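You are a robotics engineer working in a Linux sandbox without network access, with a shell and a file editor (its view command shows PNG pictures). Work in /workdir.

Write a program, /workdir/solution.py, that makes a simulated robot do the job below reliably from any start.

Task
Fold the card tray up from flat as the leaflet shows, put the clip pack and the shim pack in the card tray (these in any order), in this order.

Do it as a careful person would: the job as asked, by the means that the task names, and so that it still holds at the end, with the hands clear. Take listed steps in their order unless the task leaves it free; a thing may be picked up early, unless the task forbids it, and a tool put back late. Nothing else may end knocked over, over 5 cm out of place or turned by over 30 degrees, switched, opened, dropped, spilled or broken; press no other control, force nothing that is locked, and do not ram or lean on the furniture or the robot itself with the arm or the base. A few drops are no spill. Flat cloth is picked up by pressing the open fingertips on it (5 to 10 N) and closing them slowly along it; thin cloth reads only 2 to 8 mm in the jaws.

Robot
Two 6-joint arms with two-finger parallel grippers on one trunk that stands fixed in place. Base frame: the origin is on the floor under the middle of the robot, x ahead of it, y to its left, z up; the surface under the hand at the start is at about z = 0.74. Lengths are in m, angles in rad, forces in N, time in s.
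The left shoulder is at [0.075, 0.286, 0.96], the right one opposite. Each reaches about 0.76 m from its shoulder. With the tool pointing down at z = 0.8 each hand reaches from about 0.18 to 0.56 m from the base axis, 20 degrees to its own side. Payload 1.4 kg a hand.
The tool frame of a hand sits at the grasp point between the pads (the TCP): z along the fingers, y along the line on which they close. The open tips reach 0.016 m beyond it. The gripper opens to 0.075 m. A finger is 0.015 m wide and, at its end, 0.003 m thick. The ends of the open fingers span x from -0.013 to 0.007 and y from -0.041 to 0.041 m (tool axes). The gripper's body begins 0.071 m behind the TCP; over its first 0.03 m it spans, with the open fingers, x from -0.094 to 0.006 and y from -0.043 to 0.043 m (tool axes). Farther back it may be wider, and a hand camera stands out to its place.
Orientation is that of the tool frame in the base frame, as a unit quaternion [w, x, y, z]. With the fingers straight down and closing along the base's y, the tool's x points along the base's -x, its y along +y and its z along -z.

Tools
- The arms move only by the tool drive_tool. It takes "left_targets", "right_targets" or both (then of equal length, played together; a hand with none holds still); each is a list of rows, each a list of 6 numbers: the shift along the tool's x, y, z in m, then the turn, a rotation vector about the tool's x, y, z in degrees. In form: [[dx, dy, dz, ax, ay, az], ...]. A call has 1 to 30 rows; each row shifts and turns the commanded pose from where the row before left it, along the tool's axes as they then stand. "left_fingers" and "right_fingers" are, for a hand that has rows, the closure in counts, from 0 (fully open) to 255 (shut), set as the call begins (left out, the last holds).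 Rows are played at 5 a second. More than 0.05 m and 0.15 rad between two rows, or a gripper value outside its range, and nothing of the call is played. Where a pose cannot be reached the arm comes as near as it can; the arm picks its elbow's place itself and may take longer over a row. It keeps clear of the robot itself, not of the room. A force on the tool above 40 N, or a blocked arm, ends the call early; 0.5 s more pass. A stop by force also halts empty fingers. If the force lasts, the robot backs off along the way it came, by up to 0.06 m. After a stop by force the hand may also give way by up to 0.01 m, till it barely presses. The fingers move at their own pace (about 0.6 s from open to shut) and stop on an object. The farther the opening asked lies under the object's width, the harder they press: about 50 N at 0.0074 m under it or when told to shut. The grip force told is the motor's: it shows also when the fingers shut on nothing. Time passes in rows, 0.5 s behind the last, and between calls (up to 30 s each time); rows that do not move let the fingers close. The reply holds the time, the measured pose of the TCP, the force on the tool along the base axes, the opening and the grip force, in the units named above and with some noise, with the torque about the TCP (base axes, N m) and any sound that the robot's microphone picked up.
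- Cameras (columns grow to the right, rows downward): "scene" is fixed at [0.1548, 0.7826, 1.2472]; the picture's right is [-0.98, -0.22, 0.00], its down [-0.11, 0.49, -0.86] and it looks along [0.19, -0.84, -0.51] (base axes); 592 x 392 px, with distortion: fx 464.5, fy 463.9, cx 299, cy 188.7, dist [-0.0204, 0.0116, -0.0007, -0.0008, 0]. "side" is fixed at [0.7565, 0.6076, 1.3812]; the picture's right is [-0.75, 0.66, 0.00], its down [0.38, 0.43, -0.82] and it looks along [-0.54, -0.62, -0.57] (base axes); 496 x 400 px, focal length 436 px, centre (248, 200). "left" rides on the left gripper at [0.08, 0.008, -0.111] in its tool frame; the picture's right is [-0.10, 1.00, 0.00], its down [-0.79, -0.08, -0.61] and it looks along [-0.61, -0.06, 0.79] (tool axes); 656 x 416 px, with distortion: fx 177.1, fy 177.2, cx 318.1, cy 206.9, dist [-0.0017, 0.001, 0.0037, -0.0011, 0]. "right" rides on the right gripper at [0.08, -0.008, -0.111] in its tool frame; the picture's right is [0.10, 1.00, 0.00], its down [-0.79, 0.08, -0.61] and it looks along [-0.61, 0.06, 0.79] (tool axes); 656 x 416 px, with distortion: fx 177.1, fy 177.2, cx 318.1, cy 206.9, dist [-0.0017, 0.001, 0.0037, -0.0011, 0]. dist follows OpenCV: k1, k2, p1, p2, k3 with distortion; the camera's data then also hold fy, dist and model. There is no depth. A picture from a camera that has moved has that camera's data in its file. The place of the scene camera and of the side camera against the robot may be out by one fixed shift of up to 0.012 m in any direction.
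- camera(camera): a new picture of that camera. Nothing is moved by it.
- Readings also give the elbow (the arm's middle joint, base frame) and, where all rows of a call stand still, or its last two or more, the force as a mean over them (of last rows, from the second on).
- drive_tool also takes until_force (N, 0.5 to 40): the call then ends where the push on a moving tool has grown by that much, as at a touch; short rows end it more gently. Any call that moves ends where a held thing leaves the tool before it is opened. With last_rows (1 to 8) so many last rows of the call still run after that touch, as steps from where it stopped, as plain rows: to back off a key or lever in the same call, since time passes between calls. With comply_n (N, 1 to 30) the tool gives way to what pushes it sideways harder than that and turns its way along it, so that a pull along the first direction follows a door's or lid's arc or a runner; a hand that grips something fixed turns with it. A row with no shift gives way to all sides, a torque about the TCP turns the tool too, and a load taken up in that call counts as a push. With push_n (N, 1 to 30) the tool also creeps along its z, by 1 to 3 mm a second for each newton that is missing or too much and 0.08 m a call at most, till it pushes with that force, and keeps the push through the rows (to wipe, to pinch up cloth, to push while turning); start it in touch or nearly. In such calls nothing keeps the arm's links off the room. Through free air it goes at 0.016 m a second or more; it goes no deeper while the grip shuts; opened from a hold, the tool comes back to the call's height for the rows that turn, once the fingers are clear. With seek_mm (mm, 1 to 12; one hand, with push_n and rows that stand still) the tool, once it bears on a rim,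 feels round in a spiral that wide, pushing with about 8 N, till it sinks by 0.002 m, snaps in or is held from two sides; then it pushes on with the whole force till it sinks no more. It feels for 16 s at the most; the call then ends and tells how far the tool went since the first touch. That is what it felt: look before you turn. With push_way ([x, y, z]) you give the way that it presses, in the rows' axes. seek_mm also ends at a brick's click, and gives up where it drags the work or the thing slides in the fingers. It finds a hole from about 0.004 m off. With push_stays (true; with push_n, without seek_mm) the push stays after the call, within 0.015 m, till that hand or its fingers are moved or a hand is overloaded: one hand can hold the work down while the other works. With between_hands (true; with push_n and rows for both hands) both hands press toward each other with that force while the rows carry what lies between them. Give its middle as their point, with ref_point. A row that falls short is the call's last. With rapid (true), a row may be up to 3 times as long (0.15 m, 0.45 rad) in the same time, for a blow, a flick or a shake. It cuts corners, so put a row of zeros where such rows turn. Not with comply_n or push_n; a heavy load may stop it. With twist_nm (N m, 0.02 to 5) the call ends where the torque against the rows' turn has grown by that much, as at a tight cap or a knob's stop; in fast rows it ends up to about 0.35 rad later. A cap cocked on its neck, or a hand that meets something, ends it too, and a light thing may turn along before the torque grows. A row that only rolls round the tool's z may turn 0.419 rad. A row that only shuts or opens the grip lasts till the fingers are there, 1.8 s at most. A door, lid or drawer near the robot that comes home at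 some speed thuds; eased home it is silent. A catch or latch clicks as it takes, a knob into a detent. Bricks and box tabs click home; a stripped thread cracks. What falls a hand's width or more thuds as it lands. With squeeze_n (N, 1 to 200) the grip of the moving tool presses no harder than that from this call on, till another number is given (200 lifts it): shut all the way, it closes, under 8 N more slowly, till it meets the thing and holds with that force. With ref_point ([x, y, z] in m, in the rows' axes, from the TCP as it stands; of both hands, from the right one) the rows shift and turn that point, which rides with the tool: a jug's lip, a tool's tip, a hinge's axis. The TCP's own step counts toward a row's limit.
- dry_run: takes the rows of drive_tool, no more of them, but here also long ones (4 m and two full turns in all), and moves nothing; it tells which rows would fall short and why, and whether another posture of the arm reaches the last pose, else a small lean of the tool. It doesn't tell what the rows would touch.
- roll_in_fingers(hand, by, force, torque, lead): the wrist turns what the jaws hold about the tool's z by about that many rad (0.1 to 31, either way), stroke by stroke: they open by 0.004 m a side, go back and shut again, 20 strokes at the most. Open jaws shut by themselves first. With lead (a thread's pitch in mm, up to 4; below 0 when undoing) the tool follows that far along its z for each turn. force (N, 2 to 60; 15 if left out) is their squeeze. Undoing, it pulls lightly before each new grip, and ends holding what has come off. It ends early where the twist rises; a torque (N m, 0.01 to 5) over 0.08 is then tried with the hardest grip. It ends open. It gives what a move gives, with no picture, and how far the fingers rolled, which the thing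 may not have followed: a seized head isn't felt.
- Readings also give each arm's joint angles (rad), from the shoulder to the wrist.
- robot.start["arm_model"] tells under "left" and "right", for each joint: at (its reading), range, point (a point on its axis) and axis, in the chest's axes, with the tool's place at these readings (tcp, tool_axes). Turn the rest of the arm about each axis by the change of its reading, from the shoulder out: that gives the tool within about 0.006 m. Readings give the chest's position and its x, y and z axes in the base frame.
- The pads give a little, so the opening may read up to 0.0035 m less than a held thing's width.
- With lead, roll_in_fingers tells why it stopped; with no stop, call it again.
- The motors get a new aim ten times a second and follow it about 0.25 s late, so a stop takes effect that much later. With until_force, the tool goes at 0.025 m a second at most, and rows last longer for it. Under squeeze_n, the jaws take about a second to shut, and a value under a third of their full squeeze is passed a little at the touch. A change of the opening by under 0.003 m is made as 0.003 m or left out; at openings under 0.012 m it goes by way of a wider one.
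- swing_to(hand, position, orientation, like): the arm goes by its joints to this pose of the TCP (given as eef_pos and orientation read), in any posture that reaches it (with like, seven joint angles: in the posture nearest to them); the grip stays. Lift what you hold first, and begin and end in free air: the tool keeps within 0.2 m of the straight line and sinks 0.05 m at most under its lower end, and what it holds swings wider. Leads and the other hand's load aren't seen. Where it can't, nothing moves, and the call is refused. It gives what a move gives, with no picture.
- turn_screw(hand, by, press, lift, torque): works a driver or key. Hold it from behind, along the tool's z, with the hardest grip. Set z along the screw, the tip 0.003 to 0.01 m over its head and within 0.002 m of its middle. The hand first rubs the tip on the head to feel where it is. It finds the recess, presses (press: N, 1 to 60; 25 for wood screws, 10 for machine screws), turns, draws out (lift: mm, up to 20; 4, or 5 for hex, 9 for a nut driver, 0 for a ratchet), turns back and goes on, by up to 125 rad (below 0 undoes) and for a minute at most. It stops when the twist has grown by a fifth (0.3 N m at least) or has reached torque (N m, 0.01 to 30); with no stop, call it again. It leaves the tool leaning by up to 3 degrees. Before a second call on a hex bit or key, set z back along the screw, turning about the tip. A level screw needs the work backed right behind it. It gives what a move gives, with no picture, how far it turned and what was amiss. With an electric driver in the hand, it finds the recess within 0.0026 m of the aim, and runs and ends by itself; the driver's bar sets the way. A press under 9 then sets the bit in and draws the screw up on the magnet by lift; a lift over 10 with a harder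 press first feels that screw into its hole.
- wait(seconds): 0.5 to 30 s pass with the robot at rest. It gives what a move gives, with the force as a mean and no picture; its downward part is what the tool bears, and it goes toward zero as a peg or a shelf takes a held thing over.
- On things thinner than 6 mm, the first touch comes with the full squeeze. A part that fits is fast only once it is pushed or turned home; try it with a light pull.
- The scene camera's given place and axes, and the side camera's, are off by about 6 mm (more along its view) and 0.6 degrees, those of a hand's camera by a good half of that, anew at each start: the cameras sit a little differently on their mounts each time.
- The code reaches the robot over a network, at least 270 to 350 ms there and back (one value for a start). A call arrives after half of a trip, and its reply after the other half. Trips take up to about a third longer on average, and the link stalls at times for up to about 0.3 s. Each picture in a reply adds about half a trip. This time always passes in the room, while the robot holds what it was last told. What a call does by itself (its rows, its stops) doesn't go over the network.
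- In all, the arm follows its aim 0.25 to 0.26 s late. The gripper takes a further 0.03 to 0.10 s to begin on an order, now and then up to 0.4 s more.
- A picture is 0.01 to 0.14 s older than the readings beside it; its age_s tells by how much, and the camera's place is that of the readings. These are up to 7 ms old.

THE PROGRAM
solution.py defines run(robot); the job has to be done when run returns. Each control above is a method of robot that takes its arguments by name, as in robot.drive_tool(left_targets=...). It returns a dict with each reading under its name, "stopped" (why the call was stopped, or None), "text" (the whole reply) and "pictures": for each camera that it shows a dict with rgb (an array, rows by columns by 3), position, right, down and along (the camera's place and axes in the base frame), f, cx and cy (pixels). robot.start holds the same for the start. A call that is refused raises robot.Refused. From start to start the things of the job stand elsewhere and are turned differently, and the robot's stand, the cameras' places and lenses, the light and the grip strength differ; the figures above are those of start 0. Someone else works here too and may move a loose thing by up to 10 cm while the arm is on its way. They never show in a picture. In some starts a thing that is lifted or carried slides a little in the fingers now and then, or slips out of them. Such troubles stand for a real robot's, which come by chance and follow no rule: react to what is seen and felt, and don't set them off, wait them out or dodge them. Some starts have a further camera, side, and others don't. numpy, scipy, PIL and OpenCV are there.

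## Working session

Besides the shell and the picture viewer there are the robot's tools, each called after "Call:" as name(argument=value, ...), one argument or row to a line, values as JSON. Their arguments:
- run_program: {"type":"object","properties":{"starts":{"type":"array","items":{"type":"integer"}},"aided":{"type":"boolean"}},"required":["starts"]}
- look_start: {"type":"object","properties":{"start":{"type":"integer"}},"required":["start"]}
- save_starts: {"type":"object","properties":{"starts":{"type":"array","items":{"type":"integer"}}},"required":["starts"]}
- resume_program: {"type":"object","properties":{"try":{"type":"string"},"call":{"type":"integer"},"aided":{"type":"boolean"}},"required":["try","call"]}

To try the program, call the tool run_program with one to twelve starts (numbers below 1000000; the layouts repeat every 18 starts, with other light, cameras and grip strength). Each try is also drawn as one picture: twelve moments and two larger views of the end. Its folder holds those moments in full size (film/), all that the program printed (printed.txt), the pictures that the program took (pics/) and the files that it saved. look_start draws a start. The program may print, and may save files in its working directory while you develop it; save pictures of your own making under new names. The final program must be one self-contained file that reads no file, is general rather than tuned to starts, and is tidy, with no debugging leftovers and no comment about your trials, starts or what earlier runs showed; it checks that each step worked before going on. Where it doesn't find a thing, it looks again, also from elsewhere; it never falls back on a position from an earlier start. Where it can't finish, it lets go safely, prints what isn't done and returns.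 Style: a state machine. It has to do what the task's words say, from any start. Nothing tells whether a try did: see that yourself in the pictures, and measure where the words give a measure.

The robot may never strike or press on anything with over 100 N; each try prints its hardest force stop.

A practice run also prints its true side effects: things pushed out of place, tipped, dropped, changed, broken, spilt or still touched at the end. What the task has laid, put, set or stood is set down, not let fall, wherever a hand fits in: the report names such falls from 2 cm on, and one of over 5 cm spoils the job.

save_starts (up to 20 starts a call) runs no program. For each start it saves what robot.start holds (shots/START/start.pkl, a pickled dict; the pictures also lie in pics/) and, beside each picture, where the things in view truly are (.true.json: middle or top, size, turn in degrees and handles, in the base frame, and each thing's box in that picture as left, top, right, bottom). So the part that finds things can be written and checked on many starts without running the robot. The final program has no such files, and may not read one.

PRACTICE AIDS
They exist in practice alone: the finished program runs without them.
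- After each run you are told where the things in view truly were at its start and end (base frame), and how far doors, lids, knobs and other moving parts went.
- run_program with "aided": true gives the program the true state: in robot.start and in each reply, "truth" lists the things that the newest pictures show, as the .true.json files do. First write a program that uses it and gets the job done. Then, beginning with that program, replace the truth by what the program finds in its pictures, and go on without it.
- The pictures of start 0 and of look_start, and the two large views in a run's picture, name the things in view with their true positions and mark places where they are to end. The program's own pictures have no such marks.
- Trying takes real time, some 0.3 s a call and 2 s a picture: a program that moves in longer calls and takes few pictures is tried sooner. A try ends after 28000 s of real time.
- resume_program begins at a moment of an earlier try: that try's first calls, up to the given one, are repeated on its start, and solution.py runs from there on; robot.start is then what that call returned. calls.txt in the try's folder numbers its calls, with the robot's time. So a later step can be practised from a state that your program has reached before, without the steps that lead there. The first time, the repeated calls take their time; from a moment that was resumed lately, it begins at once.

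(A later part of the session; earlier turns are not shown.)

```bash
cd /workdir && ls runs | tail -8 && cat tr.sh && grep -v '^look.*ok' runs/072_start3*/trace.txt | cut -c1-230 | tail -150
```

```text
071_start10
071_start2
071_start8
071_start9
072_start1
072_start13
072_start3
072_start5
grep -v '^look.*ok' runs/$1*/trace.txt | grep -v MARK | sed -E 's/[LR][bf]E=[0-9-]+ //g; s/off\(.*//; s/[LR]I=9[89] [LR]O=90 [LR]T=8[01] //' | cut -c1-160
MARK inspect169 ()
M 178 W 61 0 E 0 0 0 0 L 0 0 0 R 0 0 0 <- T W 60 0 E 0 0 0 0 L 0 0 0 R 0 0 0 tray(410 71 -8) off(-2 -4 -0)
MARK centre178 ()
MARK inspect191 ()
M 200 W 61 0 E 0 0 0 0 L 0 1 0 R 0 0 0 <- T W 60 0 E 0 0 0 0 L 0 0 0 R 0 0 0 tray(398 65 -5) off(-2 -3 -0)
MARK raise_wall200 (-1,)
beside 211 l p(-82 58 38) e(2 -1 1) F(1 1 3) w65.9 | f=60 tray(398 65 -5) off(-3 -4 -0)
up61 212 l p(-52 51 44) e(14 -7 7) F(-6 -0 0) w66.1 | f=72 tray(398 65 -5) off(-3 -4 -0)
up70 213 l p(-42 51 41) e(20 -7 6) F(-6 0 -1) w58.2 | f=85 tray(398 65 -5) off(-3 -4 -0)
up90 214 l p(-40 51 37) e(14 -7 4) F(-8 -0 1) w40.3 | f=98 tray(398 65 -5) off(-3 -4 -0)
up115 215 l p(-8 53 33) e(21 -6 -4) F(-10 1 1) w40.6 | f=133 tray(398 65 -5) off(-3 -4 -0)
up150 216 l p(-3 53 31) e(6 -5 6) F(-1 -1 12) w40.6 | LfE=-16 RfE=-16 f=143 tray(398 65 -5) off(-3 -4 -0)
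MARK inspect222 ()
M 231 W 86 0 E 0 0 0 0 L 0 0 0 R 0 0 0 <- T W 84 0 E -8 -8 0 0 L 0 0 0 R 0 0 0 tray(398 65 -5) off(-1 -4 -1)
MARK tip_wall231 (1,)
pinch 241 l p(97 65 -6) e(0 -1 -3) F(-3 -0 26) w63.8 | LfE=-8 f=84 tray(399 65 -5) off(-1 -5 -1)
lift12 242 l p(97 65 4) e(3 -1 -3) F(3 0 19) w59.4 | LfE=-8 b=15 f=84 tray(399 65 -5) off(-1 -5 -1)
lift22 243 l p(86 65 4) e(-9 -1 -7) F(2 1 15) w38.2 | LfE=-8 RfE=-8 b=2 f=84 tray(400 65 -5) off(-2 -5 -1)
MARK inspect245 ()
M 254 W 86 2 E 0 0 0 0 L 0 0 0 R 0 0 0 <- T W 83 3 E -8 -8 0 0 L 0 0 0 R 0 0 0 tray(394 64 -4) off(-1 -4 -0)
MARK tip_wall254 (1,)
pinch 265 l p(100 63 -6) e(3 -3 -3) F(-1 0 25) w59.2 | LfE=-8 b=5 f=83 tray(396 65 -4) off(-2 -6 -0)
lift12 266 l p(96 64 3) e(-0 -2 -3) F(4 -0 20) w59.4 | LfE=-8 b=16 f=83 tray(395 65 -4) off(-1 -6 -0)
lift22 267 l p(92 65 6) e(-2 -1 -4) F(3 -1 19) w59.4 | LfE=-8 b=26 f=83 tray(395 65 -4) off(-1 -6 -0)
MARK inspect270 ()
M 279 W 86 8 E 0 0 0 0 L 0 0 0 R 0 0 0 <- T W 83 10 E -8 -8 0 0 L 0 0 0 R 0 0 0 tray(394 65 -4) off(-1 -5 -0)
MARK tip_wall279 (1,)
pinch 290 l p(98 64 -6) e(1 -2 -4) F(-0 -0 27) w60.5 | LfE=-8 b=10 f=83 tray(395 65 -4) off(-2 -5 -0)
lift14 291 l p(95 65 3) e(-1 -1 -4) F(4 0 20) w59.4 | LfE=-8 b=26 f=83 tray(395 65 -4) off(-2 -5 -0)
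lift28 292 l p(91 67 10) e(-2 1 -4) F(4 1 17) w58.4 | LfE=-8 RfE=-8 b=40 f=83 tray(395 65 -4) off(-2 -5 -0)
lift42 293 l p(88 67 16) e(-1 1 -3) F(1 1 18) w57.4 | LfE=-8 RfE=-8 b=54 f=83 tray(395 65 -4) off(-2 -5 -0)
MARK inspect296 ()
M 305 W 86 26 E 0 0 1 1 L 0 0 0 R 0 0 0 <- T W 83 29 E -8 -8 0 0 L 0 0 0 R 0 0 0 tray(393 64 -3) off(-1 -5 -1)
MARK raise_wall305 (1,)
beside 316 l p(105 58 5) e(1 -0 3) F(-0 1 2) w74.9 | LfE=-8 RfE=-8 b=29 f=83 tray(393 64 -3) off(0 -5 -1)
up26 317 l p(81 60 1) e(-5 2 -2) F(9 1 -2) w75.0 | LfE=-8 RfE=-8 b=31 f=83 tray(393 64 -3) off(0 -5 -1)
up35 318 l p(77 60 8) e(-4 2 -3) F(8 -0 -3) w75.0 | LfE=-8 RfE=-8 b=38 f=83 tray(393 64 -3) off(0 -5 -1)
up50 319 l p(67 59 25) e(-3 1 -1) F(9 -1 -3) w75.0 | LfE=-8 RfE=-8 b=52 f=83 tray(393 64 -3) off(0 -5 -1)
up70 320 l p(62 60 32) e(-0 2 2) F(8 -0 -3) w58.2 | LfE=-8 RfE=-8 b=66 f=83 tray(391 65 -2) off(2 -6 -2)
up90 321 l p(48 60 35) e(-6 1 0) F(7 -0 -0) w40.6 | LfE=-8 RfE=-8 b=91 f=83 tray(391 65 -2) off(2 -6 -2)
up115 322 l p(6 62 26) e(-23 4 -12) F(9 -1 1) w40.8 | LfE=-8 RfE=-8 b=135 f=83 tray(388 67 0) off(5 -8 -4)
up150 323 l p(11 62 19) e(3 3 -5) F(1 -0 9) w40.6 | LbE=-6 LfE=-8 RbE=-6 RfE=-8 b=138 f=83 tray(388 67 0) off(5 -8 -4)
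MARK inspect329 ()
M 338 W 87 81 E 0 0 0 0 L 0 0 0 R 0 0 0 <- T W 83 80 E -8 -8 -1 -1 L 0 0 0 R 0 0 0 tray(386 68 1) off(0 -5 -1)
MARK fold_ears338 (1,)
swept 349 l p(70 70 27) e(-1 3 0) F(-5 2 2) w75.0 | LbE=133 LfE=-8 RfE=-8 b=75 f=83 tray(386 68 1) off(0 -5 -1)
ear 350 l p(61 70 24) e(-2 3 -3) F(6 1 -0) w30.9 | LbE=147 LfE=-8 RfE=-8 b=82 f=83 tray(386 68 1) off(0 -5 -1)
swept 356 l p(-68 68 27) e(2 1 0) F(2 1 0) w74.6 | LbE=77 LfE=135 RfE=-8 b=75 f=79 tray(386 68 1) off(0 -5 -1)
ear 357 l p(-60 68 26) e(3 2 -1) F(-4 0 2) w35.4 | LbE=77 LfE=145 RfE=-8 b=75 f=80 tray(386 68 1) off(0 -5 -1)
MARK inspect362 ()
M 371 W 82 76 E 81 0 79 0 L 0 0 0 R 0 0 0 <- T W 81 75 E 79 -8 77 -1 L 0 0 0 R 0 0 0 tray(386 68 1) off(-0 -5 -1)
MARK fold_ears371 (-1,)
swept 381 r p(73 -71 28) e(2 -4 2) F(-5 -4 1) w75.0 | LbE=77 LfE=78 RbE=135 RfE=-8 b=76 f=80 tray(386 68 1) off(-0 -5 -1)
ear 382 r p(61 -73 21) e(-2 -6 -6) F(5 1 -0) w35.5 | LbE=77 LfE=78 RbE=143 RfE=-8 b=78 f=80 tray(386 68 1) off(-0 -5 -1)
swept 388 r p(-65 -69 28) e(6 -2 1) F(-2 -3 2) w74.9 | LbE=77 LfE=78 RbE=77 RfE=132 b=74 f=80 tray(386 68 1) off(-0 -5 -1)
ear 389 r p(-60 -66 29) e(3 1 2) F(-4 -1 1) w30.4 | LbE=77 LfE=78 RbE=77 RfE=150 b=74 f=82 tray(386 68 1) off(-0 -5 -1)
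MARK inspect394 ()
M 403 W 82 76 E 81 79 79 78 L 0 0 0 R 0 0 0 <- T W 81 74 E 79 79 77 77 L 0 0 0 R 0 0 0 tray(386 68 1) off(-0 -5 -1)
MARK lift_flap403 (1,)
pinch 417 l p(-5 202 -4) e(1 4 -1) F(-3 0 24) w72.3 | LbE=77 LfE=78 RbE=77 RfE=79 b=74 f=81 tray(386 68 1) off(-1 -4 -1)
lift 420 l p(-4 202 13) e(2 6 -2) F(-3 4 19) w63.0 | LI=20 LT=10 LbE=80 LfE=78 RbE=77 RfE=79 b=74 f=81 tray(386 68 1) off(-1 -4 -1)
p0 427 l p(-1 206 16) e(5 15 -1) F(3 7 2) w50.1 | LI=10 LbE=77 LfE=78 RbE=77 RfE=79 b=74 f=80 tray(386 68 1) off(-1 -4 -1)
p1 428 l p(-3 133 112) e(3 6 -4) F(5 3 -2) w50.1 | LI=17 LO=56 LT=8 LbE=77 LfE=80 RbE=77 RfE=79 b=74 f=79 tray(386 68 1) off(-1 -4 -1)
MARK inspect432 ()
M 441 W 80 76 E 83 79 79 78 L 22 5 10 R 0 0 0 <- T W 79 74 E 79 79 77 77 L 24 1 10 R 0 0 0 tray(386 68 1) off(-1 -4 -1)
MARK roll_end441 (1,)
roll 451 l p(-6 192 45) e(0 5 1) F(4 3 -1) w30.2 | LI=14 LO=36 LT=5 LbE=77 LfE=78 RbE=77 RfE=79 b=74 f=79 tray(386 68 1) off(-1 -4 -1)
roll 452 l p(-7 160 64) e(-1 4 -3) F(4 4 -3) w30.1 | LI=13 LO=59 LT=4 LbE=79 LfE=81 RbE=77 RfE=79 b=74 f=78 tray(386 68 1) off(-1 -4 -1)
roll 453 l p(-6 119 79) e(0 -4 4) F(4 3 -2) w30.2 | LI=13 LO=85 LT=4 LbE=88 LfE=88 RbE=77 RfE=79 b=74 f=78 tray(386 68 1) off(-1 -4 -1)
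roll 454 l p(-8 103 75) e(-2 -4 1) F(5 4 -1) w30.1 | LI=17 LO=93 LT=9 LbE=101 LfE=106 RbE=77 RfE=79 b=74 f=78 tray(386 68 1) off(-1 -4 -1)
roll 455 l p(-8 92 68) e(-2 -7 -1) F(2 2 1) w36.2 | LI=24 LO=94 LT=30 LbE=106 LfE=114 RbE=77 RfE=79 b=74 f=78 tray(386 68 1) off(-1 -4 -1)
roll 456 l p(-8 93 62) e(-2 -6 -3) F(0 1 3) w40.3 | LI=24 LO=94 LT=47 LbE=104 LfE=108 RbE=77 RfE=79 b=74 f=78 tray(386 68 1) off(-1 -4 -1)
roll 457 l p(-7 88 66) e(-1 1 -2) F(-0 2 -1) w60.5 | LI=21 LO=94 LT=46 LbE=102 LfE=107 RbE=77 RfE=79 b=74 f=78 tray(386 68 1) off(-1 -4 -1)
r1 457 l p(-7 88 66) e(-1 1 -2) F(-0 2 -1) w60.5 | LI=21 LO=94 LT=46 LbE=102 LfE=107 RbE=77 RfE=79 b=74 f=78 tray(386 68 1) off(-1 -4 -1)
grip 464 r p(-63 -62 25) e(3 0 1) F(-4 -4 0) w2.1 | LI=21 LO=91 LT=46 LbE=97 LfE=98 RbE=77 RfE=78 b=74 f=92 tray(389 60 0) TILT1 off(-3 -0 0)
grip 471 r p(68 -61 25) e(1 1 1) F(7 3 -0) w2.1 | LI=19 LO=90 LT=44 LbE=90 LfE=90 RbE=77 RfE=78 b=89 f=87 tray(392 56 0) off(-2 -2 -1)
MARK grippedleft (1,)
roll 473 l p(-7 77 53) e(-1 -6 -4) F(-6 3 3) w60.5 | LI=22 LO=90 LT=72 LbE=90 LfE=90 RbE=77 RfE=78 b=89 f=87 tray(392 56 0) off(-2 -2 -1)
roll 474 l p(-6 79 39) e(0 -6 -6) F(-5 3 2) w57.4 | LI=22 LO=90 LT=90 LbE=90 LfE=90 RbE=77 RfE=78 b=89 f=86 tray(392 56 0) off(-2 -2 -1)
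roll 475 l p(-6 82 26) e(0 -5 -5) F(-0 -0 5) w49.6 | LI=29 LO=90 LT=100 LbE=90 LfE=90 RbE=77 RfE=78 b=89 f=86 tray(392 56 0) off(-2 -2 -1)
roll 476 l p(-6 90 16) e(0 -3 -8) F(0 1 4) w33.4 | LI=51 LO=90 LT=99 LbE=90 LfE=90 RbE=77 RfE=78 b=89 f=86 tray(392 55 0) off(-2 -1 -1)
r2 476 l p(-6 90 16) e(0 -3 -8) F(0 1 4) w33.4 | LI=51 LO=90 LT=99 LbE=90 LfE=90 RbE=77 RfE=78 b=89 f=86 tray(392 55 0) off(-2 -1 -1)
shut 477 l p(-6 101 15) e(-0 -3 -4) F(5 -3 9) w8.3 | LI=111 LO=90 LT=69 LbE=90 LfE=90 RbE=77 RfE=78 b=88 f=86 tray(391 54 0) off(-1 -0 -1)
  ! 479 heard: click, click
slide 479 l p(-6 102 11) e(-0 -4 -5) F(-0 -3 8) w9.4 | LI=100 LO=90 LT=80 LbE=90 LfE=90 RbE=77 RfE=78 b=88 f=87 tray(391 54 0) off(-1 -0 -1)
MARK inspect485 ()
M 494 W 90 90 E 86 79 85 78 L 102 81 98 R 0 0 0 <- T W 88 88 E 90 78 90 77 L 90 80 99 R 0 0 0 tray(391 54 0) off(-1 -5 -1)
MARK lift_flap494 (-1,)
pinch 508 r p(-7 -202 -5) e(-1 -4 -2) F(1 2 19) w71.5 | LI=99 LO=90 LT=80 LbE=90 LfE=90 RbE=77 RfE=78 b=88 f=88 tray(390 55 0) off(-1 -5 -1)
lift 511 r p(-6 -201 12) e(-0 -5 -3) F(-2 -2 21) w63.0 | LI=99 LO=90 LT=80 LbE=90 LfE=90 RI=20 RT=10 RbE=77 RfE=78 b=88 f=88 tray(391 56 0) off(-2 -6 -1)
p0 518 r p(-4 -199 16) e(2 -8 -1) F(2 -2 -1) w50.1 | LI=99 LO=90 LT=80 LbE=90 LfE=90 RI=10 RO=2 RbE=77 RfE=78 b=88 f=88 tray(391 56 0) off(-2 -6 -1)
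p1 519 r p(-6 -133 113) e(-0 -7 -3) F(0 -2 -1) w50.1 | LI=99 LO=90 LT=80 LbE=90 LfE=90 RI=19 RO=55 RT=9 RbE=85 RfE=85 b=86 f=87 tray(391 56 0) off(-2 -6 -1)
MARK inspect523 ()
M 532 W 90 89 E 86 78 86 78 L 98 79 98 R 22 11 2 <- T W 87 87 E 90 79 90 77 L 90 80 99 R 23 1 10 tray(391 56 0) off(-2 -5 -1)
MARK roll_end532 (-1,)
roll 542 r p(-7 -190 43) e(-1 -3 -2) F(4 -3 -2) w29.8 | LI=99 LO=90 LT=80 LbE=90 LfE=90 RI=16 RO=34 RT=6 RbE=80 RfE=81 b=86 f=87 tray(390 58 -1) off(-1 -7 0)
roll 543 r p(-7 -158 65) e(-1 -2 -2) F(1 -2 -3) w29.8 | LI=99 LO=90 LT=80 LbE=90 LfE=90 RI=14 RO=58 RT=5 RbE=85 RfE=86 b=86 f=87 tray(390 58 -1) off(-1 -7 0)
roll 544 r p(-9 -119 76) e(-3 4 1) F(-0 -2 -4) w29.8 | LI=99 LO=90 LT=80 LbE=90 LfE=90 RI=14 RO=84 RT=5 RbE=89 RfE=89 b=86 f=87 tray(390 58 -1) off(-1 -7 0)
roll 545 r p(-9 -103 75) e(-3 3 1) F(-6 -4 3) w29.8 | LI=99 LO=90 LT=80 LbE=90 LfE=90 RI=19 RO=90 RT=10 RbE=90 RfE=90 b=86 f=87 tray(390 58 -1) off(-1 -7 0)
roll 546 r p(-8 -94 66) e(-2 6 -3) F(-5 -3 4) w35.8 | LI=99 LO=90 LT=80 LbE=90 LfE=90 RI=24 RO=90 RT=37 RbE=90 RfE=90 b=86 f=87 tray(390 58 -1) off(-1 -7 0)
roll 547 r p(-8 -92 56) e(-2 7 -8) F(-4 -2 4) w40.2 | LI=99 LO=90 LT=80 LbE=90 LfE=90 RI=24 RO=90 RT=60 RbE=90 RfE=90 b=86 f=87 tray(390 58 -1) off(-1 -7 0)
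roll 548 r p(-5 -87 62) e(1 -0 -5) F(-4 -4 1) w60.2 | LI=99 LO=90 LT=80 LbE=90 LfE=90 RI=19 RO=90 RT=55 RbE=90 RfE=90 b=86 f=87 tray(390 58 -1) off(-1 -7 0)
r1 548 r p(-5 -87 62) e(1 -0 -5) F(-4 -4 1) w60.2 | LI=99 LO=90 LT=80 LbE=90 LfE=90 RI=19 RO=90 RT=55 RbE=90 RfE=90 b=86 f=87 tray(390 58 -1) off(-1 -7 0)
grip 555 l p(-61 63 24) e(5 1 0) F(-4 1 1) w2.1 | LI=99 LO=90 LT=80 LbE=90 LfE=90 RI=20 RO=90 RT=56 RbE=90 RfE=90 b=87 f=91 tray(392 60 -1) TILT1 off(-4 -6 -0)
grip 562 l p(72 62 25) e(4 0 1) F(6 -2 1) w2.1 | LI=99 LO=90 LT=80 LbE=90 LfE=90 RI=19 RO=90 RT=53 RbE=90 RfE=90 b=89 f=91 tray(396 63 -2) off(-3 -7 1)
MARK grippedright (-1,)
roll 564 r p(-3 -77 52) e(3 6 -5) F(-6 -5 2) w60.2 | LI=99 LO=90 LT=80 LbE=90 LfE=90 RI=22 RO=90 RT=72 RbE=90 RfE=90 b=90 f=91 tray(396 63 -2) off(-3 -7 1)
roll 565 r p(-1 -78 37) e(5 6 -8) F(-6 -5 3) w57.3 | LI=99 LO=90 LT=80 LbE=90 LfE=90 RI=22 RO=90 RT=92 RbE=90 RfE=90 b=90 f=91 tray(396 63 -2) off(-3 -7 1)
roll 566 r p(-1 -82 27) e(5 5 -4) F(-2 -0 5) w49.3 | LI=99 LO=90 LT=80 LbE=90 LfE=90 RI=29 RO=90 RT=100 RbE=90 RfE=90 b=90 f=91 tray(396 63 -2) off(-3 -7 1)
roll 567 r p(-3 -90 19) e(3 3 -5) F(1 2 4) w34.7 | LI=99 LO=90 LT=80 LbE=90 LfE=90 RI=48 RO=90 RT=100 RbE=90 RfE=90 b=90 f=91 tray(395 63 -2) off(-2 -7 1)
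r2 567 r p(-3 -90 19) e(3 3 -5) F(1 2 4) w34.7 | LI=99 LO=90 LT=80 LbE=90 LfE=90 RI=48 RO=90 RT=100 RbE=90 RfE=90 b=90 f=91 tray(395 63 -2) off(-2 -7 1)
shut 568 r p(-3 -102 17) e(3 2 -2) F(3 4 4) w8.3 | LI=99 LO=90 LT=80 LbE=90 LfE=90 RI=111 RO=90 RT=70 RbE=90 RfE=90 b=90 f=91 tray(395 63 -2) off(-2 -7 1)
  ! 570 heard: click, click
slide 570 r p(-3 -103 15) e(3 3 -1) F(-0 0 8) w9.4 | LI=99 LO=90 LT=80 LbE=90 LfE=90 RI=100 RO=90 RT=80 RbE=90 RfE=90 b=90 f=91 tray(395 63 -2) off(-2 -7 1)
MARK inspect576 ()
M 585 W 93 91 E 87 95 87 91 L 91 73 99 R 91 73 98 <- T W 91 90 E 90 90 90 90 L 90 80 99 R 90 80 99 tray(395 63 -2) off(-2 -4 -0)
MARK stow585 ('clip pack',)
see clip pack m16 (450 462 740 15) T(448 469 740 16 0) 588 l p(42 409 95) e(-3 0 1) F(-4 -3 1) w75.0 | LI=99 LO=90 LT=80 LbE=90 LfE=90 RI=99 RO=90 RT=80 RbE=90 RfE=90 b=90 f=91 tray(395 63 -2) off(-2 -4 -0)
see clip pack m17 (451 463 740 16) T(448 469 740 16 0) 590 l p(42 407 48) e(-1 1 -1) F(0 0 1) w75.0 | LI=99 LO=90 LT=80 LbE=90 LfE=90 RI=99 RO=90 RT=80 RbE=90 RfE=90 b=90 f=91 tray(395 63 -2) off(-2 -4 -0)
grip (451 463 740 16) T(447 470 740 16 0) 594 l p(43 406 4) e(-1 -1 -1) F(-2 -1 4) w51.5 | LI=99 LO=90 LT=80 LbE=90 LfE=90 RI=99 RO=90 RT=80 RbE=90 RfE=90 b=90 f=91 tray(395 63 -2) off(-2 -4 -0)
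carried (451 463 740 16) T(385 64 851 -3 1) 597 l p(-8 1 115) e(-4 1 -7) F(-5 3 -2) w51.5 | LI=99 LO=90 LT=80 LbE=90 LfE=90 RI=99 RO=90 RT=80 RbE=90 RfE=90 b=90 f=91 tray(395 63 -2) off(-2 -4 -0)
down (451 463 740 16) T(377 72 752 -2 3) 601 l p(-16 8 17) e(-12 8 -10) F(-0 -0 1) w51.5 | LI=99 LO=90 LT=80 LbE=90 LfE=90 RI=99 RO=90 RT=80 RbE=90 RfE=90 b=90 f=91 tray(395 63 -2) off(-1 -5 -0)
TROUBLE stow: nothing bears the clip pack
MARK recover601 ()
carried (451 463 740 16) T(447 467 832 16 0) 603 l p(43 403 99) e(-1 -4 2) F(-5 -3 -2) w51.4 | LI=99 LO=90 LT=80 LbE=90 LfE=90 RI=99 RO=90 RT=80 RbE=90 RfE=90 b=90 f=91 tray(395 63 -2) off(-1 -5 -0)
down (451 463 740 16) T(440 464 740 16 0) 606 l p(35 401 6) e(-9 -6 5) F(-1 -3 11) w51.5 | LI=99 LO=90 LT=80 LbE=90 LfE=90 RI=99 RO=90 RT=80 RbE=90 RfE=90 b=90 f=91 tray(395 63 -2) off(-1 -5 -0)
open (451 463 740 16) T(440 465 740 16 0) 608 l p(37 402 7) e(-7 -5 2) F(-2 -1 -0) w65.4 | LI=99 LO=90 LT=80 LbE=90 LfE=90 RI=99 RO=90 RT=80 RbE=90 RfE=90 b=90 f=91 tray(395 63 -2) off(-1 -5 -0)
MARK inspect616 ()
M 626 W 93 91 E 102 89 87 89 L 91 70 102 R 91 77 98 <- T W 91 90 E 90 90 90 90 L 90 80 99 R 90 80 99 tray(395 63 -2) off(-2 -5 -0)
MARK stow626 ('clip pack',)
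see clip pack m15 (443 458 739 15) T(440 465 740 16 0) 629 l p(36 399 97) e(-0 1 2) F(-5 -3 0) w75.0 | LI=99 LO=90 LT=80 LbE=90 LfE=90 RI=99 RO=90 RT=80 RbE=90 RfE=90 b=90 f=91 tray(395 63 -2) off(-2 -5 -0)
see clip pack m17 (443 457 740 15) T(440 465 740 16 0) 631 l p(34 398 45) e(-3 -4 -4) F(2 0 1) w75.0 | LI=99 LO=90 LT=80 LbE=90 LfE=90 RI=99 RO=90 RT=80 RbE=90 RfE=90 b=90 f=91 tray(395 63 -2) off(-2 -5 -0)
grip (443 457 740 15) T(440 463 740 15 0) 635 l p(37 400 3) e(-0 -2 -2) F(-1 -1 4) w51.5 | LI=99 LO=90 LT=80 LbE=90 LfE=90 RI=99 RO=90 RT=80 RbE=90 RfE=90 b=90 f=91 tray(395 63 -2) off(-2 -5 -0)
carried (443 457 740 15) T(387 22 833 -2 1) 638 l p(-3 -40 95) e(-0 2 -4) F(-5 6 -2) w51.5 | LI=99 LO=90 LT=80 LbE=90 LfE=90 RI=99 RO=90 RT=80 RbE=90 RfE=90 b=90 f=91 tray(395 63 -2) off(-2 -5 -0)
down (443 457 740 15) T(379 30 743 -2 1) 642 l p(-13 -33 4) e(-9 9 -1) F(-0 1 8) w51.5 | LI=99 LO=90 LT=80 LbE=90 LfE=90 RI=99 RO=90 RT=80 RbE=90 RfE=90 b=90 f=91 tray(395 63 -2) off(-1 -6 -0)
open (443 457 740 15) T(379 30 743 -2 0) 644 l p(-3 -40 6) e(0 2 3) F(-1 2 2) w65.6 | LI=99 LO=90 LT=80 LbE=90 LfE=90 RI=99 RO=90 RT=80 RbE=90 RfE=90 b=90 f=91 tray(395 63 -2) off(-1 -6 -0)
MARK inspect646 ()
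M 655 W 93 91 E 104 99 87 88 L 91 70 103 R 91 70 105 <- T W 91 90 E 90 90 90 90 L 90 80 99 R 90 80 99 tray(395 63 -2) off(-1 -5 -0)
MARK stow655 ('shim pack',)
see shim pack m6 (525 -359 738 -8) T(528 -353 740 -7 0) 658 r p(150 -415 89) e(-2 1 -1) F(-7 1 -1) w75.0 | LI=99 LO=90 LT=80 LbE=90 LfE=90 RI=99 RO=90 RT=80 RbE=90 RfE=90 b=90 f=91 tray(395 63 -2) off(-1 -5 -0)
see shim pack m8 (525 -359 739 -8) T(528 -353 740 -7 0) 660 r p(144 -414 37) e(-5 -1 -7) F(1 -1 1) w75.0 | LI=99 LO=90 LT=80 LbE=90 LfE=90 RI=99 RO=90 RT=80 RbE=90 RfE=90 b=90 f=91 tray(395 63 -2) off(-1 -5 -0)
grip (525 -359 739 -8) T(528 -355 740 -7 0) 664 r p(148 -414 -1) e(-2 -2 0) F(-1 -1 4) w54.6 | LI=99 LO=90 LT=80 LbE=90 LfE=90 RI=99 RO=90 RT=80 RbE=90 RfE=90 b=90 f=91 tray(395 63 -2) off(-1 -5 -0)
carried (525 -359 739 -8) T(383 64 856 -1 1) 667 r p(-8 1 114) e(-5 1 -7) F(-5 -7 -3) w54.6 | LI=99 LO=90 LT=80 LbE=90 LfE=90 RI=99 RO=90 RT=80 RbE=90 RfE=90 b=90 f=91 tray(395 63 -2) off(-1 -5 -0)
down (525 -359 739 -8) T(379 57 768 -1 2) 671 r p(-12 -7 25) e(-8 -7 -1) F(1 2 9) w54.6 | LI=99 LO=90 LT=80 LbE=90 LfE=90 RI=99 RO=90 RT=80 RbE=90 RfE=90 b=90 f=91 tray(395 63 -2) off(-1 -5 -0)
open (525 -359 739 -8) T(382 82 743 -5 90) 673 r p(-10 -4 26) e(-7 -4 2) F(-0 -1 0) w68.5 | LI=99 LO=90 LT=80 LbE=90 LfE=90 RI=99 RO=90 RT=80 RbE=90 RfE=90 b=90 f=91 tray(395 63 -2) off(-1 -5 -0)
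MARK inspect675 ()
M 684 W 92 91 E 102 98 87 88 L 91 74 102 R 91 70 105 <- T W 91 90 E 90 90 90 90 L 90 80 99 R 90 80 99 tray(395 63 -2) off(-2 -5 -0)
* The tray is folded and both packs are in it.
MARK end ()
cpu 105
```

```bash
cd /workdir && grep -E '^M ' runs/072_start{13,5,1}/trace.txt | cut -d: -f2 | cut -c1-150; echo; bash tr.sh 072_start13 | grep -E 'see|down|carried|slide|slid' | head -24
```

```text
M 75 W 0 0 E 0 0 0 0 L 0 0 0 R 0 0 0 <- T W 0 0 E 0 0 0 0 L 0 0 0 R 0 0 0 tray(412 39 0) off(-2 -5 -2)
M 100 W 6 0 E 1 0 0 0 L 0 0 0 R 0 0 0 <- T W 9 0 E 0 0 0 0 L 0 0 0 R 0 0 0 tray(413 38 -1) off(-2 -4 -2)
M 126 W 33 0 E 0 0 0 0 L 0 0 0 R 0 0 0 <- T W 32 0 E 0 0 0 0 L 0 0 0 R 0 0 0 tray(412 38 -1) off(-1 -4 -2)
M 158 W 83 0 E 0 0 0 0 L 0 0 0 R 0 0 0 <- T W 83 0 E -7 -7 0 0 L 0 0 0 R 0 0 0 tray(415 38 -3) off(-1 -5 -2)
M 182 W 83 5 E 0 0 0 1 L 0 0 0 R 0 0 0 <- T W 83 8 E -7 -7 0 0 L 0 0 0 R 0 0 0 tray(412 37 -2) off(-1 -5 -2)
M 208 W 83 26 E 0 0 0 1 L 0 0 0 R 0 0 0 <- T W 83 27 E -7 -7 0 0 L 0 0 0 R 0 0 0 tray(411 37 -1) off(-1 -4 -2)
M 241 W 86 84 E 0 0 0 0 L 0 0 0 R 0 0 0 <- T W 83 83 E -7 -7 -5 -5 L 0 0 0 R 0 0 0 tray(406 40 2) off(-0 -5 -2)
M 274 W 81 76 E 81 0 77 0 L 0 0 0 R 0 0 0 <- T W 79 75 E 79 -7 76 -5 L 0 0 0 R 0 0 0 tray(409 38 0) off(-1 -4 -2)
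M 306 W 80 78 E 80 79 77 80 L 0 0 0 R 0 0 0 <- T W 79 77 E 79 78 76 79 L 0 0 0 R 0 0 0 tray(409 38 0) off(-0 -4 -2)
M 344 W 79 78 E 81 79 77 80 L 22 2 9 R 0 0 0 <- T W 78 76 E 79 78 76 79 L 22 1 12 R 0 0 0 tray(409 39 0) off(-1 -5 -2)
M 397 W 90 90 E 86 78 86 80 L 98 80 98 R 0 0 0 <- T W 88 89 E 90 77 90 78 L 90 80 99 R 0 0 0 tray(411 27 0) off(-0 -5 -2)
M 435 W 90 89 E 85 77 86 79 L 98 80 98 R 22 8 8 <- T W 87 87 E 90 78 90 79 L 90 80 99 R 24 1 11 tray(411 29 0) off(-0 -5 -2)
M 489 W 92 91 E 86 104 85 93 L 99 79 98 R 92 76 98 <- T W 91 89 E 90 90 90 90 L 90 80 99 R 90 81 98 tray(415 35 0) off(-1 -5 -2)
M 530 W 91 91 E 93 92 86 108 L 91 68 102 R 91 76 98 <- T W 91 89 E 90 90 90 90 L 90 80 99 R 90 81 98 tray(409 36 -1) off(0 -5 -2)
M 577 W 92 91 E 107 99 86 108 L 91 65 104 R 92 77 98 <- T W 91 89 E 90 90 90 90 L 90 80 99 R 90 81 98 tray(407 36 0) off(-1 -5 -2)
M 636 W 91 92 E 105 91 91 109 L 91 75 99 R 91 76 98 <- T W 91 91 E 90 90 90 90 L 90 81 99 R 90 81 98 tray(411 36 1) off(0 -4 -2)
M 696 W 91 92 E 104 89 105 110 L 91 71 104 R 91 76 98 <- T W 91 91 E 90 90 90 90 L 90 81 99 R 90 81 98 tray(415 38 1) off(0 -5 -2)
M 737 W 91 92 E 106 89 117 110 L 91 66 104 R 92 76 98 <- T W 91 91 E 90 90 90 90 L 90 81 99 R 90 81 98 tray(413 39 0) off(1 -5 -2)
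M 778 W 91 92 E 108 86 120 111 L 91 71 100 R 92 76 98 <- T W 91 91 E 90 90 90 90 L 90 81 99 R 90 81 98 tray(413 39 0) off(0 -5 -2)
M 819 W 91 92 E 108 91 123 111 L 91 71 100 R 91 75 98 <- T W 91 91 E 90 90 90 90 L 90 81 99 R 90 81 98 tray(410 39 0) off(1 -5 -2)
M 860 W 91 92 E 107 99 128 111 L 91 66 104 R 92 75 99 <- T W 91 91 E 90 90 90 90 L 90 81 99 R 90 81 98 tray(410 39 0) off(0 -5 -2)
M 901 W 91 92 E 106 101 127 117 L 91 66 104 R 92 73 101 <- T W 91 91 E 90 90 90 90 L 90 81 99 R 90 81 98 tray(407 40 0) off(-0 -5 -2)
M 942 W 91 92 E 105 92 119 110 L 91 65 104 R 92 73 101 <- T W 91 91 E 90 90 90 90 L 90 81 99 R 90 81 98 tray(406 40 0) off(-1 -5 -2)
M 1001 W 92 91 E 105 90 105 110 L 91 76 96 R 92 73 101 <- T W 91 90 E 90 90 90 90 L 90 81 98 R 90 81 98 tray(408 39 1) off(-0 -6 -2)
M 1042 W 92 91 E 105 91 117 118 L 91 69 101 R 92 71 101 <- T W 91 90 E 90 90 90 90 L 90 81 98 R 90 81 98 tray(405 39 1) off(0 -5 -2)
M 87 W 0 0 E 0 0 0 0 L 0 0 0 R 0 0 0 <- T W 0 0 E 0 0 0 0 L 0 0 0 R 0 0 0 tray(394 66 2) off(-9 15 2)
M 112 W 4 0 E 1 0 0 0 L 0 0 0 R 0 0 0 <- T W 8 0 E 0 0 0 0 L 0 0 0 R 0 0 0 tray(394 66 2) off(-10 14 2)
M 138 W 31 0 E 0 0 0 0 L 0 0 0 R 0 0 0 <- T W 30 0 E 0 0 0 0 L 0 0 0 R 0 0 0 tray(391 67 2) off(-10 14 3)
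M 170 W 82 0 E 0 0 0 0 L 0 0 0 R 0 0 0 <- T W 80 0 E -1 -1 0 0 L 0 0 0 R 0 0 0 tray(391 67 2) off(-10 14 3)
M 195 W 82 0 E 0 0 0 0 L 0 0 0 R 0 0 0 <- T W 80 -0 E -1 -1 0 0 L 0 0 0 R 0 0 0 tray(390 67 3) off(-10 13 2)
M 219 W 81 0 E 0 0 0 0 L 0 0 0 R 0 0 0 <- T W 80 0 E -1 -1 0 0 L 0 0 0 R 0 0 0 tray(374 66 6) off(-10 13 2)
M 241 W 81 0 E 0 0 0 0 L 0 0 0 R 0 0 0 <- T W 80 0 E -1 -1 0 0 L 0 0 0 R 0 0 0 tray(394 53 2) off(-9 13 3)
M 265 W 81 0 E 0 0 0 0 L 0 0 0 R 0 0 0 <- T W 80 2 E -1 -1 0 0 L 0 0 0 R 1 0 0 tray(377 53 6) off(-8 13 3)
M 287 W 81 0 E 0 0 2 1 L 0 0 0 R 0 0 0 <- T W 80 2 E -1 -1 0 0 L 0 0 0 R 0 0 0 tray(398 49 2) off(-8 13 2)
M 312 W 81 5 E 0 0 0 0 L 0 0 0 R 0 0 0 <- T W 79 8 E -1 -1 0 0 L 0 0 0 R 0 0 0 tray(392 49 3) off(-8 13 2)
M 338 W 81 24 E 0 0 0 0 L 0 0 0 R 0 0 0 <- T W 79 26 E -1 -1 0 0 L 0 0 0 R 0 0 0 tray(392 49 3) off(-8 13 2)
M 371 W 81 83 E 0 0 0 0 L 0 0 0 R 0 0 0 <- T W 79 82 E -1 -1 -1 -1 L 0 0 0 R 0 0 0 tray(385 52 7) off(-7 12 2)
M 393 W 81 83 E 0 0 0 0 L 0 0 0 R 0 0 0 <- T W 79 82 E -1 -1 -1 -1 L 0 0 0 R 0 0 0 tray(394 49 3) off(-8 12 2)
M 425 W 77 77 E 76 0 78 0 L 0 0 0 R 0 0 0 <- T W 75 76 E 75 -1 76 -1 L 0 0 0 R 0 0 0 tray(394 49 3) off(-8 12 2)
M 457 W 78 81 E 76 77 77 76 L 0 0 0 R 0 0 0 <- T W 76 78 E 75 76 76 74 L 0 0 0 R 0 0 0 tray(394 49 3) off(-9 12 2)
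M 495 W 77 81 E 76 77 77 75 L 0 3 4 R 0 0 0 <- T W 76 78 E 75 76 76 74 L 0 0 8 R 0 0 0 tray(394 47 3) off(-9 13 2)
M 533 W 77 80 E 76 77 77 76 L 0 3 11 R 0 0 0 <- T W 76 78 E 75 76 76 74 L 0 -0 16 R 0 0 0 tray(396 41 3) off(-9 13 2)
M 571 W 76 80 E 77 77 78 76 L 20 10 9 R 0 0 0 <- T W 75 78 E 75 76 76 74 L 19 1 23 R 0 0 0 tray(396 41 3) off(-9 14 2)
M 631 W 84 85 E 49 76 55 75 L 54 34 68 R 0 0 0 <- T W 81 82 E 80 76 81 74 L 51 35 71 R 1 0 0 tray(400 36 2) off(-9 12 3)
M 691 W 85 85 E 47 76 55 76 L 53 37 68 R 0 0 0 <- T W 81 82 E 80 75 81 74 L 51 34 71 R 0 0 0 tray(404 42 1) off(-8 13 3)
M 751 W 85 85 E 53 75 54 75 L 53 35 68 R 0 0 0 <- T W 81 82 E 80 75 81 74 L 50 35 71 R 0 0 0 tray(404 41 0) off(-8 13 2)
M 812 W 87 84 E 68 75 69 75 L 43 33 70 R 0 0 0 <- T W 81 83 E 76 75 78 74 L 40 35 71 R 0 0 0 tray(409 34 0) off(-8 13 3)
M 871 W 85 85 E 39 76 37 75 L 43 41 76 R 0 0 0 <- T W 81 83 E 75 75 78 74 L 40 35 71 R 0 0 0 tray(415 31 1) off(-8 13 2)
M 83 W 0 0 E 0 0 0 0 L 0 0 0 R 0 0 0 <- T W 0 0 E 0 0 0 0 L 0 0 0 R 0 0 0 tray(433 54 -1) off(-12 2 -0)
M 108 W 6 0 E 0 1 0 0 L 0 0 0 R 0 0 0 <- T W 9 0 E 0 0 0 0 L 0 0 0 R 0 0 0 tray(434 54 -2) off(-12 3 1)
M 134 W 32 0 E 0 0 0 0 L 0 0 0 R 0 0 0 <- T W 31 0 E 0 0 0 0 L 0 0 0 R 0 0 0 tray(431 53 -3) off(-12 3 1)
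M 166 W 88 0 E 0 0 0 0 L 0 0 0 R 0 0 0 <- T W 82 0 E -1 -1 0 0 L 0 0 0 R 0 0 0 tray(434 51 -5) off(-11 3 1)
M 190 W 87 6 E 0 0 2 0 L 0 0 0 R 0 0 0 <- T W 82 7 E -1 -1 0 0 L 0 0 0 R 0 0 0 tray(432 51 -4) off(-10 2 -0)
M 216 W 87 25 E 0 0 0 0 L 0 0 0 R 0 0 0 <- T W 82 26 E -1 -1 0 0 L 0 0 0 R 0 0 0 tray(432 51 -4) off(-10 2 0)
M 249 W 88 82 E 0 0 0 0 L 0 0 0 R 0 0 0 <- T W 82 82 E -1 -1 -1 -1 L 0 0 0 R 0 0 0 tray(426 55 0) off(-9 2 -0)
M 282 W 81 76 E 78 0 79 0 L 0 0 0 R 0 0 0 <- T W 80 76 E 77 -1 77 -1 L 0 0 0 R 0 0 0 tray(426 55 0) off(-9 1 -0)
M 314 W 80 77 E 79 73 80 85 L 0 0 0 R 0 0 0 <- T W 79 76 E 77 80 77 83 L 0 0 0 R 0 0 0 tray(426 55 0) off(-10 1 0)
M 352 W 79 77 E 78 74 81 85 L 22 2 9 R 0 0 0 <- T W 77 76 E 77 80 77 83 L 23 1 10 R 0 0 0 tray(426 54 0) off(-10 2 0)
M 405 W 89 90 E 85 74 87 76 L 99 66 83 R 0 0 0 <- T W 88 89 E 90 79 90 82 L 90 80 99 R 1 0 -0 tray(428 45 -1) off(-10 1 1)
M 443 W 89 90 E 85 71 87 69 L 99 57 80 R 22 6 9 <- T W 87 89 E 90 80 90 83 L 90 80 99 R 24 1 11 tray(428 47 -1) off(-10 2 1)
M 502 W 91 91 E 91 71 91 68 L 99 67 84 R 14 5 8 <- T W 90 90 E 90 80 90 83 L 90 80 99 R 16 1 11 tray(419 46 -2) off(-10 2 1)
M 562 W 91 92 E 91 73 91 68 L 99 66 83 R 13 8 9 <- T W 90 90 E 90 81 90 83 L 90 80 99 R 16 1 11 tray(419 49 -2) off(-10 2 1)
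M 604 W 92 90 E 80 25 81 31 L 98 58 83 R 40 27 33 <- T W 91 89 E 90 87 90 84 L 90 81 99 R 30 1 63 tray(423 120 -3) off(-11 -0 0)
M 626 W 91 90 E 83 84 84 71 L 99 58 85 R 25 24 37 <- T W 91 89 E 90 85 90 81 L 90 84 95 R 21 1 63 tray(412 70 -6) off(-9 2 0)
M 685 W 91 90 E 93 80 91 65 L 91 66 83 R 24 31 33 <- T W 91 90 E 90 85 90 83 L 90 84 96 R 24 1 63 tray(412 72 -7) off(-10 1 1)
M 727 W 92 90 E 93 25 91 70 L 91 68 77 R 40 38 25 <- T W 91 89 E 90 88 90 85 L 90 84 96 R 36 1 64 tray(423 137 -8) off(-10 -0 1)
M 741 W 92 90 E 93 31 91 84 L 92 73 75 R 37 41 25 <- T W 91 89 E 90 88 90 85 L 90 84 96 R 37 1 64 tray(431 163 -9) off(-11 0 1)
M 755 W 93 89 E 91 45 79 87 L 98 70 75 R 35 41 25 <- T W 91 89 E 90 88 90 85 L 90 84 96 R 36 1 64 tray(444 202 -16) off(-12 -1 0)
M 769 W 92 90 E 83 59 69 83 L 98 80 79 R 30 43 25 <- T W 91 89 E 90 87 90 84 L 90 84 96 R 33 1 64 tray(451 232 -19) off(-11 -0 0)
M 791 W 92 90 E 84 83 81 64 L 98 74 71 R 15 37 27 <- T W 91 90 E 90 83 90 79 L 90 88 92 R 15 1 63 tray(417 94 -12) off(-11 2 0)
M 813 W 91 88 E 84 84 83 58 L 99 80 71 R 6 40 27 <- T W 91 88 E 90 79 90 63 L 90 88 91 R 9 1 63 tray(413 73 -9) off(-10 2 0)
M 835 W 91 88 E 90 71 85 43 L 91 82 66 R 3 40 27 <- T W 90 87 E 90 71 90 47 L 90 89 91 R 6 1 63 tray(415 75 -9) off(-10 1 1)
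M 857 W 91 89 E 90 75 86 54 L 91 84 62 R 0 39 27 <- T W 90 88 E 90 64 90 59 L 90 89 91 R 4 1 62 tray(414 78 -8) off(-10 2 0)
M 879 W 91 89 E 90 77 86 39 L 91 83 62 R 0 39 27 <- T W 90 88 E 90 59 90 31 L 90 89 91 R 4 1 62 tray(414 80 -7) off(-10 2 1)
M 905 W 91 89 E 90 77 86 66 L 91 83 62 R 0 39 27 <- T W 90 88 E 90 59 90 76 L 90 89 91 R 4 1 62 tray(414 80 -7) off(-10 2 1)
M 932 W 90 89 E 87 77 86 66 L 91 83 62 R 4 42 25 <- T W 89 88 E 90 59 90 76 L 90 89 91 R 6 1 64 tray(414 90 -8) off(-10 2 0)
M 954 W 89 89 E 90 84 86 44 L 91 84 58 R 1 42 25 <- T W 89 89 E 90 61 90 46 L 90 89 90 R 4 1 63 tray(416 77 -4) off(-10 2 1)
M 980 W 90 90 E 88 84 86 67 L 91 84 59 R 4 41 25 <- T W 89 89 E 90 62 90 77 L 90 89 90 R 7 1 63 tray(416 77 -4) off(-10 2 1)
M 1005 W 89 90 E 86 80 86 66 L 91 87 55 R 7 55 9 <- T W 89 89 E 90 62 90 77 L 90 89 90 R 7 1 64 tray(415 78 -4) off(-10 2 0)
M 1032 W 89 90 E 86 66 86 68 L 91 88 53 R 4 57 9 <- T W 89 89 E 90 62 90 77 L 90 89 90 R 8 1 63 tray(418 93 -4) off(-9 2 0)
M 1059 W 89 90 E 86 69 86 67 L 91 90 53 R 4 57 9 <- T W 89 89 E 90 63 90 77 L 90 89 90 R 8 1 64 tray(421 111 -6) off(-11 2 1)
M 1081 W 89 91 E 87 84 86 52 L 91 82 59 R 0 57 9 <- T W 89 90 E 90 61 90 51 L 90 89 90 R 3 1 63 tray(414 79 -2) off(-10 2 1)
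M 1106 W 89 90 E 87 85 86 48 L 90 82 59 R 5 15 25 <- T W 89 90 E 90 61 90 51 L 90 89 90 R 4 1 64 tray(413 81 -2) off(-10 2 0)
M 1132 W 89 90 E 88 79 86 68 L 91 82 59 R 6 30 37 <- T W 89 90 E 90 62 90 79 L 90 89 90 R 7 1 63 tray(413 81 -2) off(-10 2 0)
M 1157 W 97 91 E 88 79 86 69 L 91 81 59 R 17 45 9 <- T W 88 90 E 90 62 90 79 L 90 89 90 R 9 1 64 tray(412 83 -3) off(-10 2 1)
M 1217 W 91 89 E 88 55 86 25 L 91 83 57 R 5 15 25 <- T W 90 89 E 90 61 90 27 L 90 89 90 R 3 0 63 tray(423 84 -3) off(-10 3 1)
M 1243 W 91 91 E 88 67 87 65 L 91 85 57 R 2 29 37 <- T W 90 89 E 90 62 90 75 L 90 89 90 R 4 0 63 tray(423 84 -3) off(-11 2 1)

slide 382 l p(-6 103 16) e(-0 -3 -0) F(2 -3 12) w9.5 | LI=100 LO=90 LT=80 b=89 f=87 tray(411 27 0) 
slide 473 r p(-6 -105 15) e(0 0 -1) F(-0 2 9) w9.1 | RI=106 RO=90 RT=74 b=89 f=91 tray(415 35 0) 
slide 474 r p(-6 -105 6) e(0 0 -6) F(1 1 11) w9.5 | RI=99 RO=90 RT=81 b=89 f=91 tray(415 35 0) 
see clip pack m12 (571 320 739 67) T(562 328 740 69 0) 492 l p(148 296 97) e(1 1 1) F(-10 -0 -1) w74.9 | RI=98 RO=90 RT=81 b=89 f=91 tray(415 35 0) 
see clip pack m12 (570 319 739 67) T(562 328 740 69 0) 494 l p(143 296 42) e(-3 -2 -6) F(0 0 1) w74.9 | RI=98 RO=90 RT=81 b=89 f=91 tray(415 35 0) 
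carried (570 319 739 67) T(406 32 856 0 0) 501 l p(-5 -3 123) e(-1 -3 1) F(-4 3 -1) w51.4 | RI=98 RO=90 RT=81 b=89 f=91 tray(415 35 0) 
down (570 319 739 67) T(393 43 743 -1 3) 505 l p(-18 8 11) e(-15 8 -15) F(-1 -0 2) w51.4 | RI=98 RO=90 RT=81 b=89 f=91 tray(413 35 -1) 
carried (570 319 739 67) T(559 331 828 69 1) 507 l p(142 301 94) e(-3 3 -1) F(-11 -0 -3) w51.4 | RI=98 RO=90 RT=81 b=89 f=91 tray(409 36 -1) 
down (570 319 739 67) T(554 331 740 69 1) 510 l p(136 299 5) e(-9 1 4) F(-5 0 11) w51.4 | RI=98 RO=90 RT=81 b=89 f=91 tray(409 36 -1) 
see clip pack m12 (564 320 740 67) T(555 330 740 69 0) 533 l p(143 295 100) e(1 -1 4) F(-9 -0 -1) w74.9 | RI=98 RO=90 RT=81 b=89 f=91 tray(409 36 -1) 
see clip pack m16 (549 373 739 69) T(538 382 740 70 0) 535 l p(141 296 45) e(-2 -3 -4) F(-0 -1 1) w74.9 | RI=98 RO=90 RT=81 b=89 f=91 tray(409 36 -1) 
see clip pack m12 (549 373 739 68) T(538 382 740 70 0) 539 l p(128 349 97) e(2 -2 2) F(-3 -1 0) w74.9 | RI=98 RO=90 RT=81 b=89 f=91 tray(409 36 -1) 
see clip pack m12 (549 374 739 68) T(538 382 740 70 0) 541 l p(124 350 45) e(-1 -1 -4) F(1 1 2) w74.9 | RI=98 RO=90 RT=81 b=89 f=91 tray(409 36 -1) 
carried (549 374 739 68) T(398 37 855 0 1) 548 l p(-7 1 117) e(-4 1 -5) F(-4 4 -2) w51.4 | RI=98 RO=90 RT=81 b=89 f=91 tray(409 36 -1) 
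down (549 374 739 68) T(388 46 749 0 3) 552 l p(-19 9 12) e(-16 9 -14) F(-0 1 1) w51.4 | RI=98 RO=90 RT=81 b=89 f=91 tray(409 36 0) 
carried (549 374 739 68) T(539 384 836 70 1) 554 l p(125 353 98) e(0 1 2) F(-9 -1 -3) w51.4 | RI=98 RO=90 RT=81 b=89 f=91 tray(407 36 0) 
down (549 374 739 68) T(527 382 740 70 2) 557 l p(113 350 2) e(-12 -1 1) F(-4 -0 8) w51.4 | RI=98 RO=90 RT=81 b=89 f=91 tray(407 36 0) 
slide 614 l p(-5 103 12) e(1 -3 -4) F(4 -2 12) w9.1 | LI=101 LO=90 LT=80 b=90 f=90 tray(414 34 1) 
slide 615 l p(-5 103 11) e(1 -3 -1) F(1 -2 14) w9.5 | LI=101 LO=90 LT=80 b=90 f=90 tray(414 34 1) 
slide 616 l p(-5 103 9) e(1 -3 0) F(-1 -1 15) w9.5 | LI=101 LO=90 LT=80 b=90 f=90 tray(414 34 1) 
slide 619 l p(-5 103 9) e(1 -3 -7) F(0 -3 14) w9.1 | LI=101 LO=90 LT=80 b=90 f=90 tray(414 35 0) 
slide 620 l p(-4 103 -3) e(2 -2 -15) F(1 -2 12) w9.5 | LI=100 LO=90 LT=81 b=90 f=90 tray(414 35 0) 
slide 621 l p(-4 103 -4) e(2 -2 -13) F(2 -3 17) w9.5 | LI=100 LO=90 LT=81 b=90 f=90 tray(414 35 0) 
slide 674 l p(-7 103 10) e(-1 -2 -6) F(0 -2 9) w9.1 | LI=100 LO=90 LT=80 b=89 f=90 tray(417 38 1) 
```

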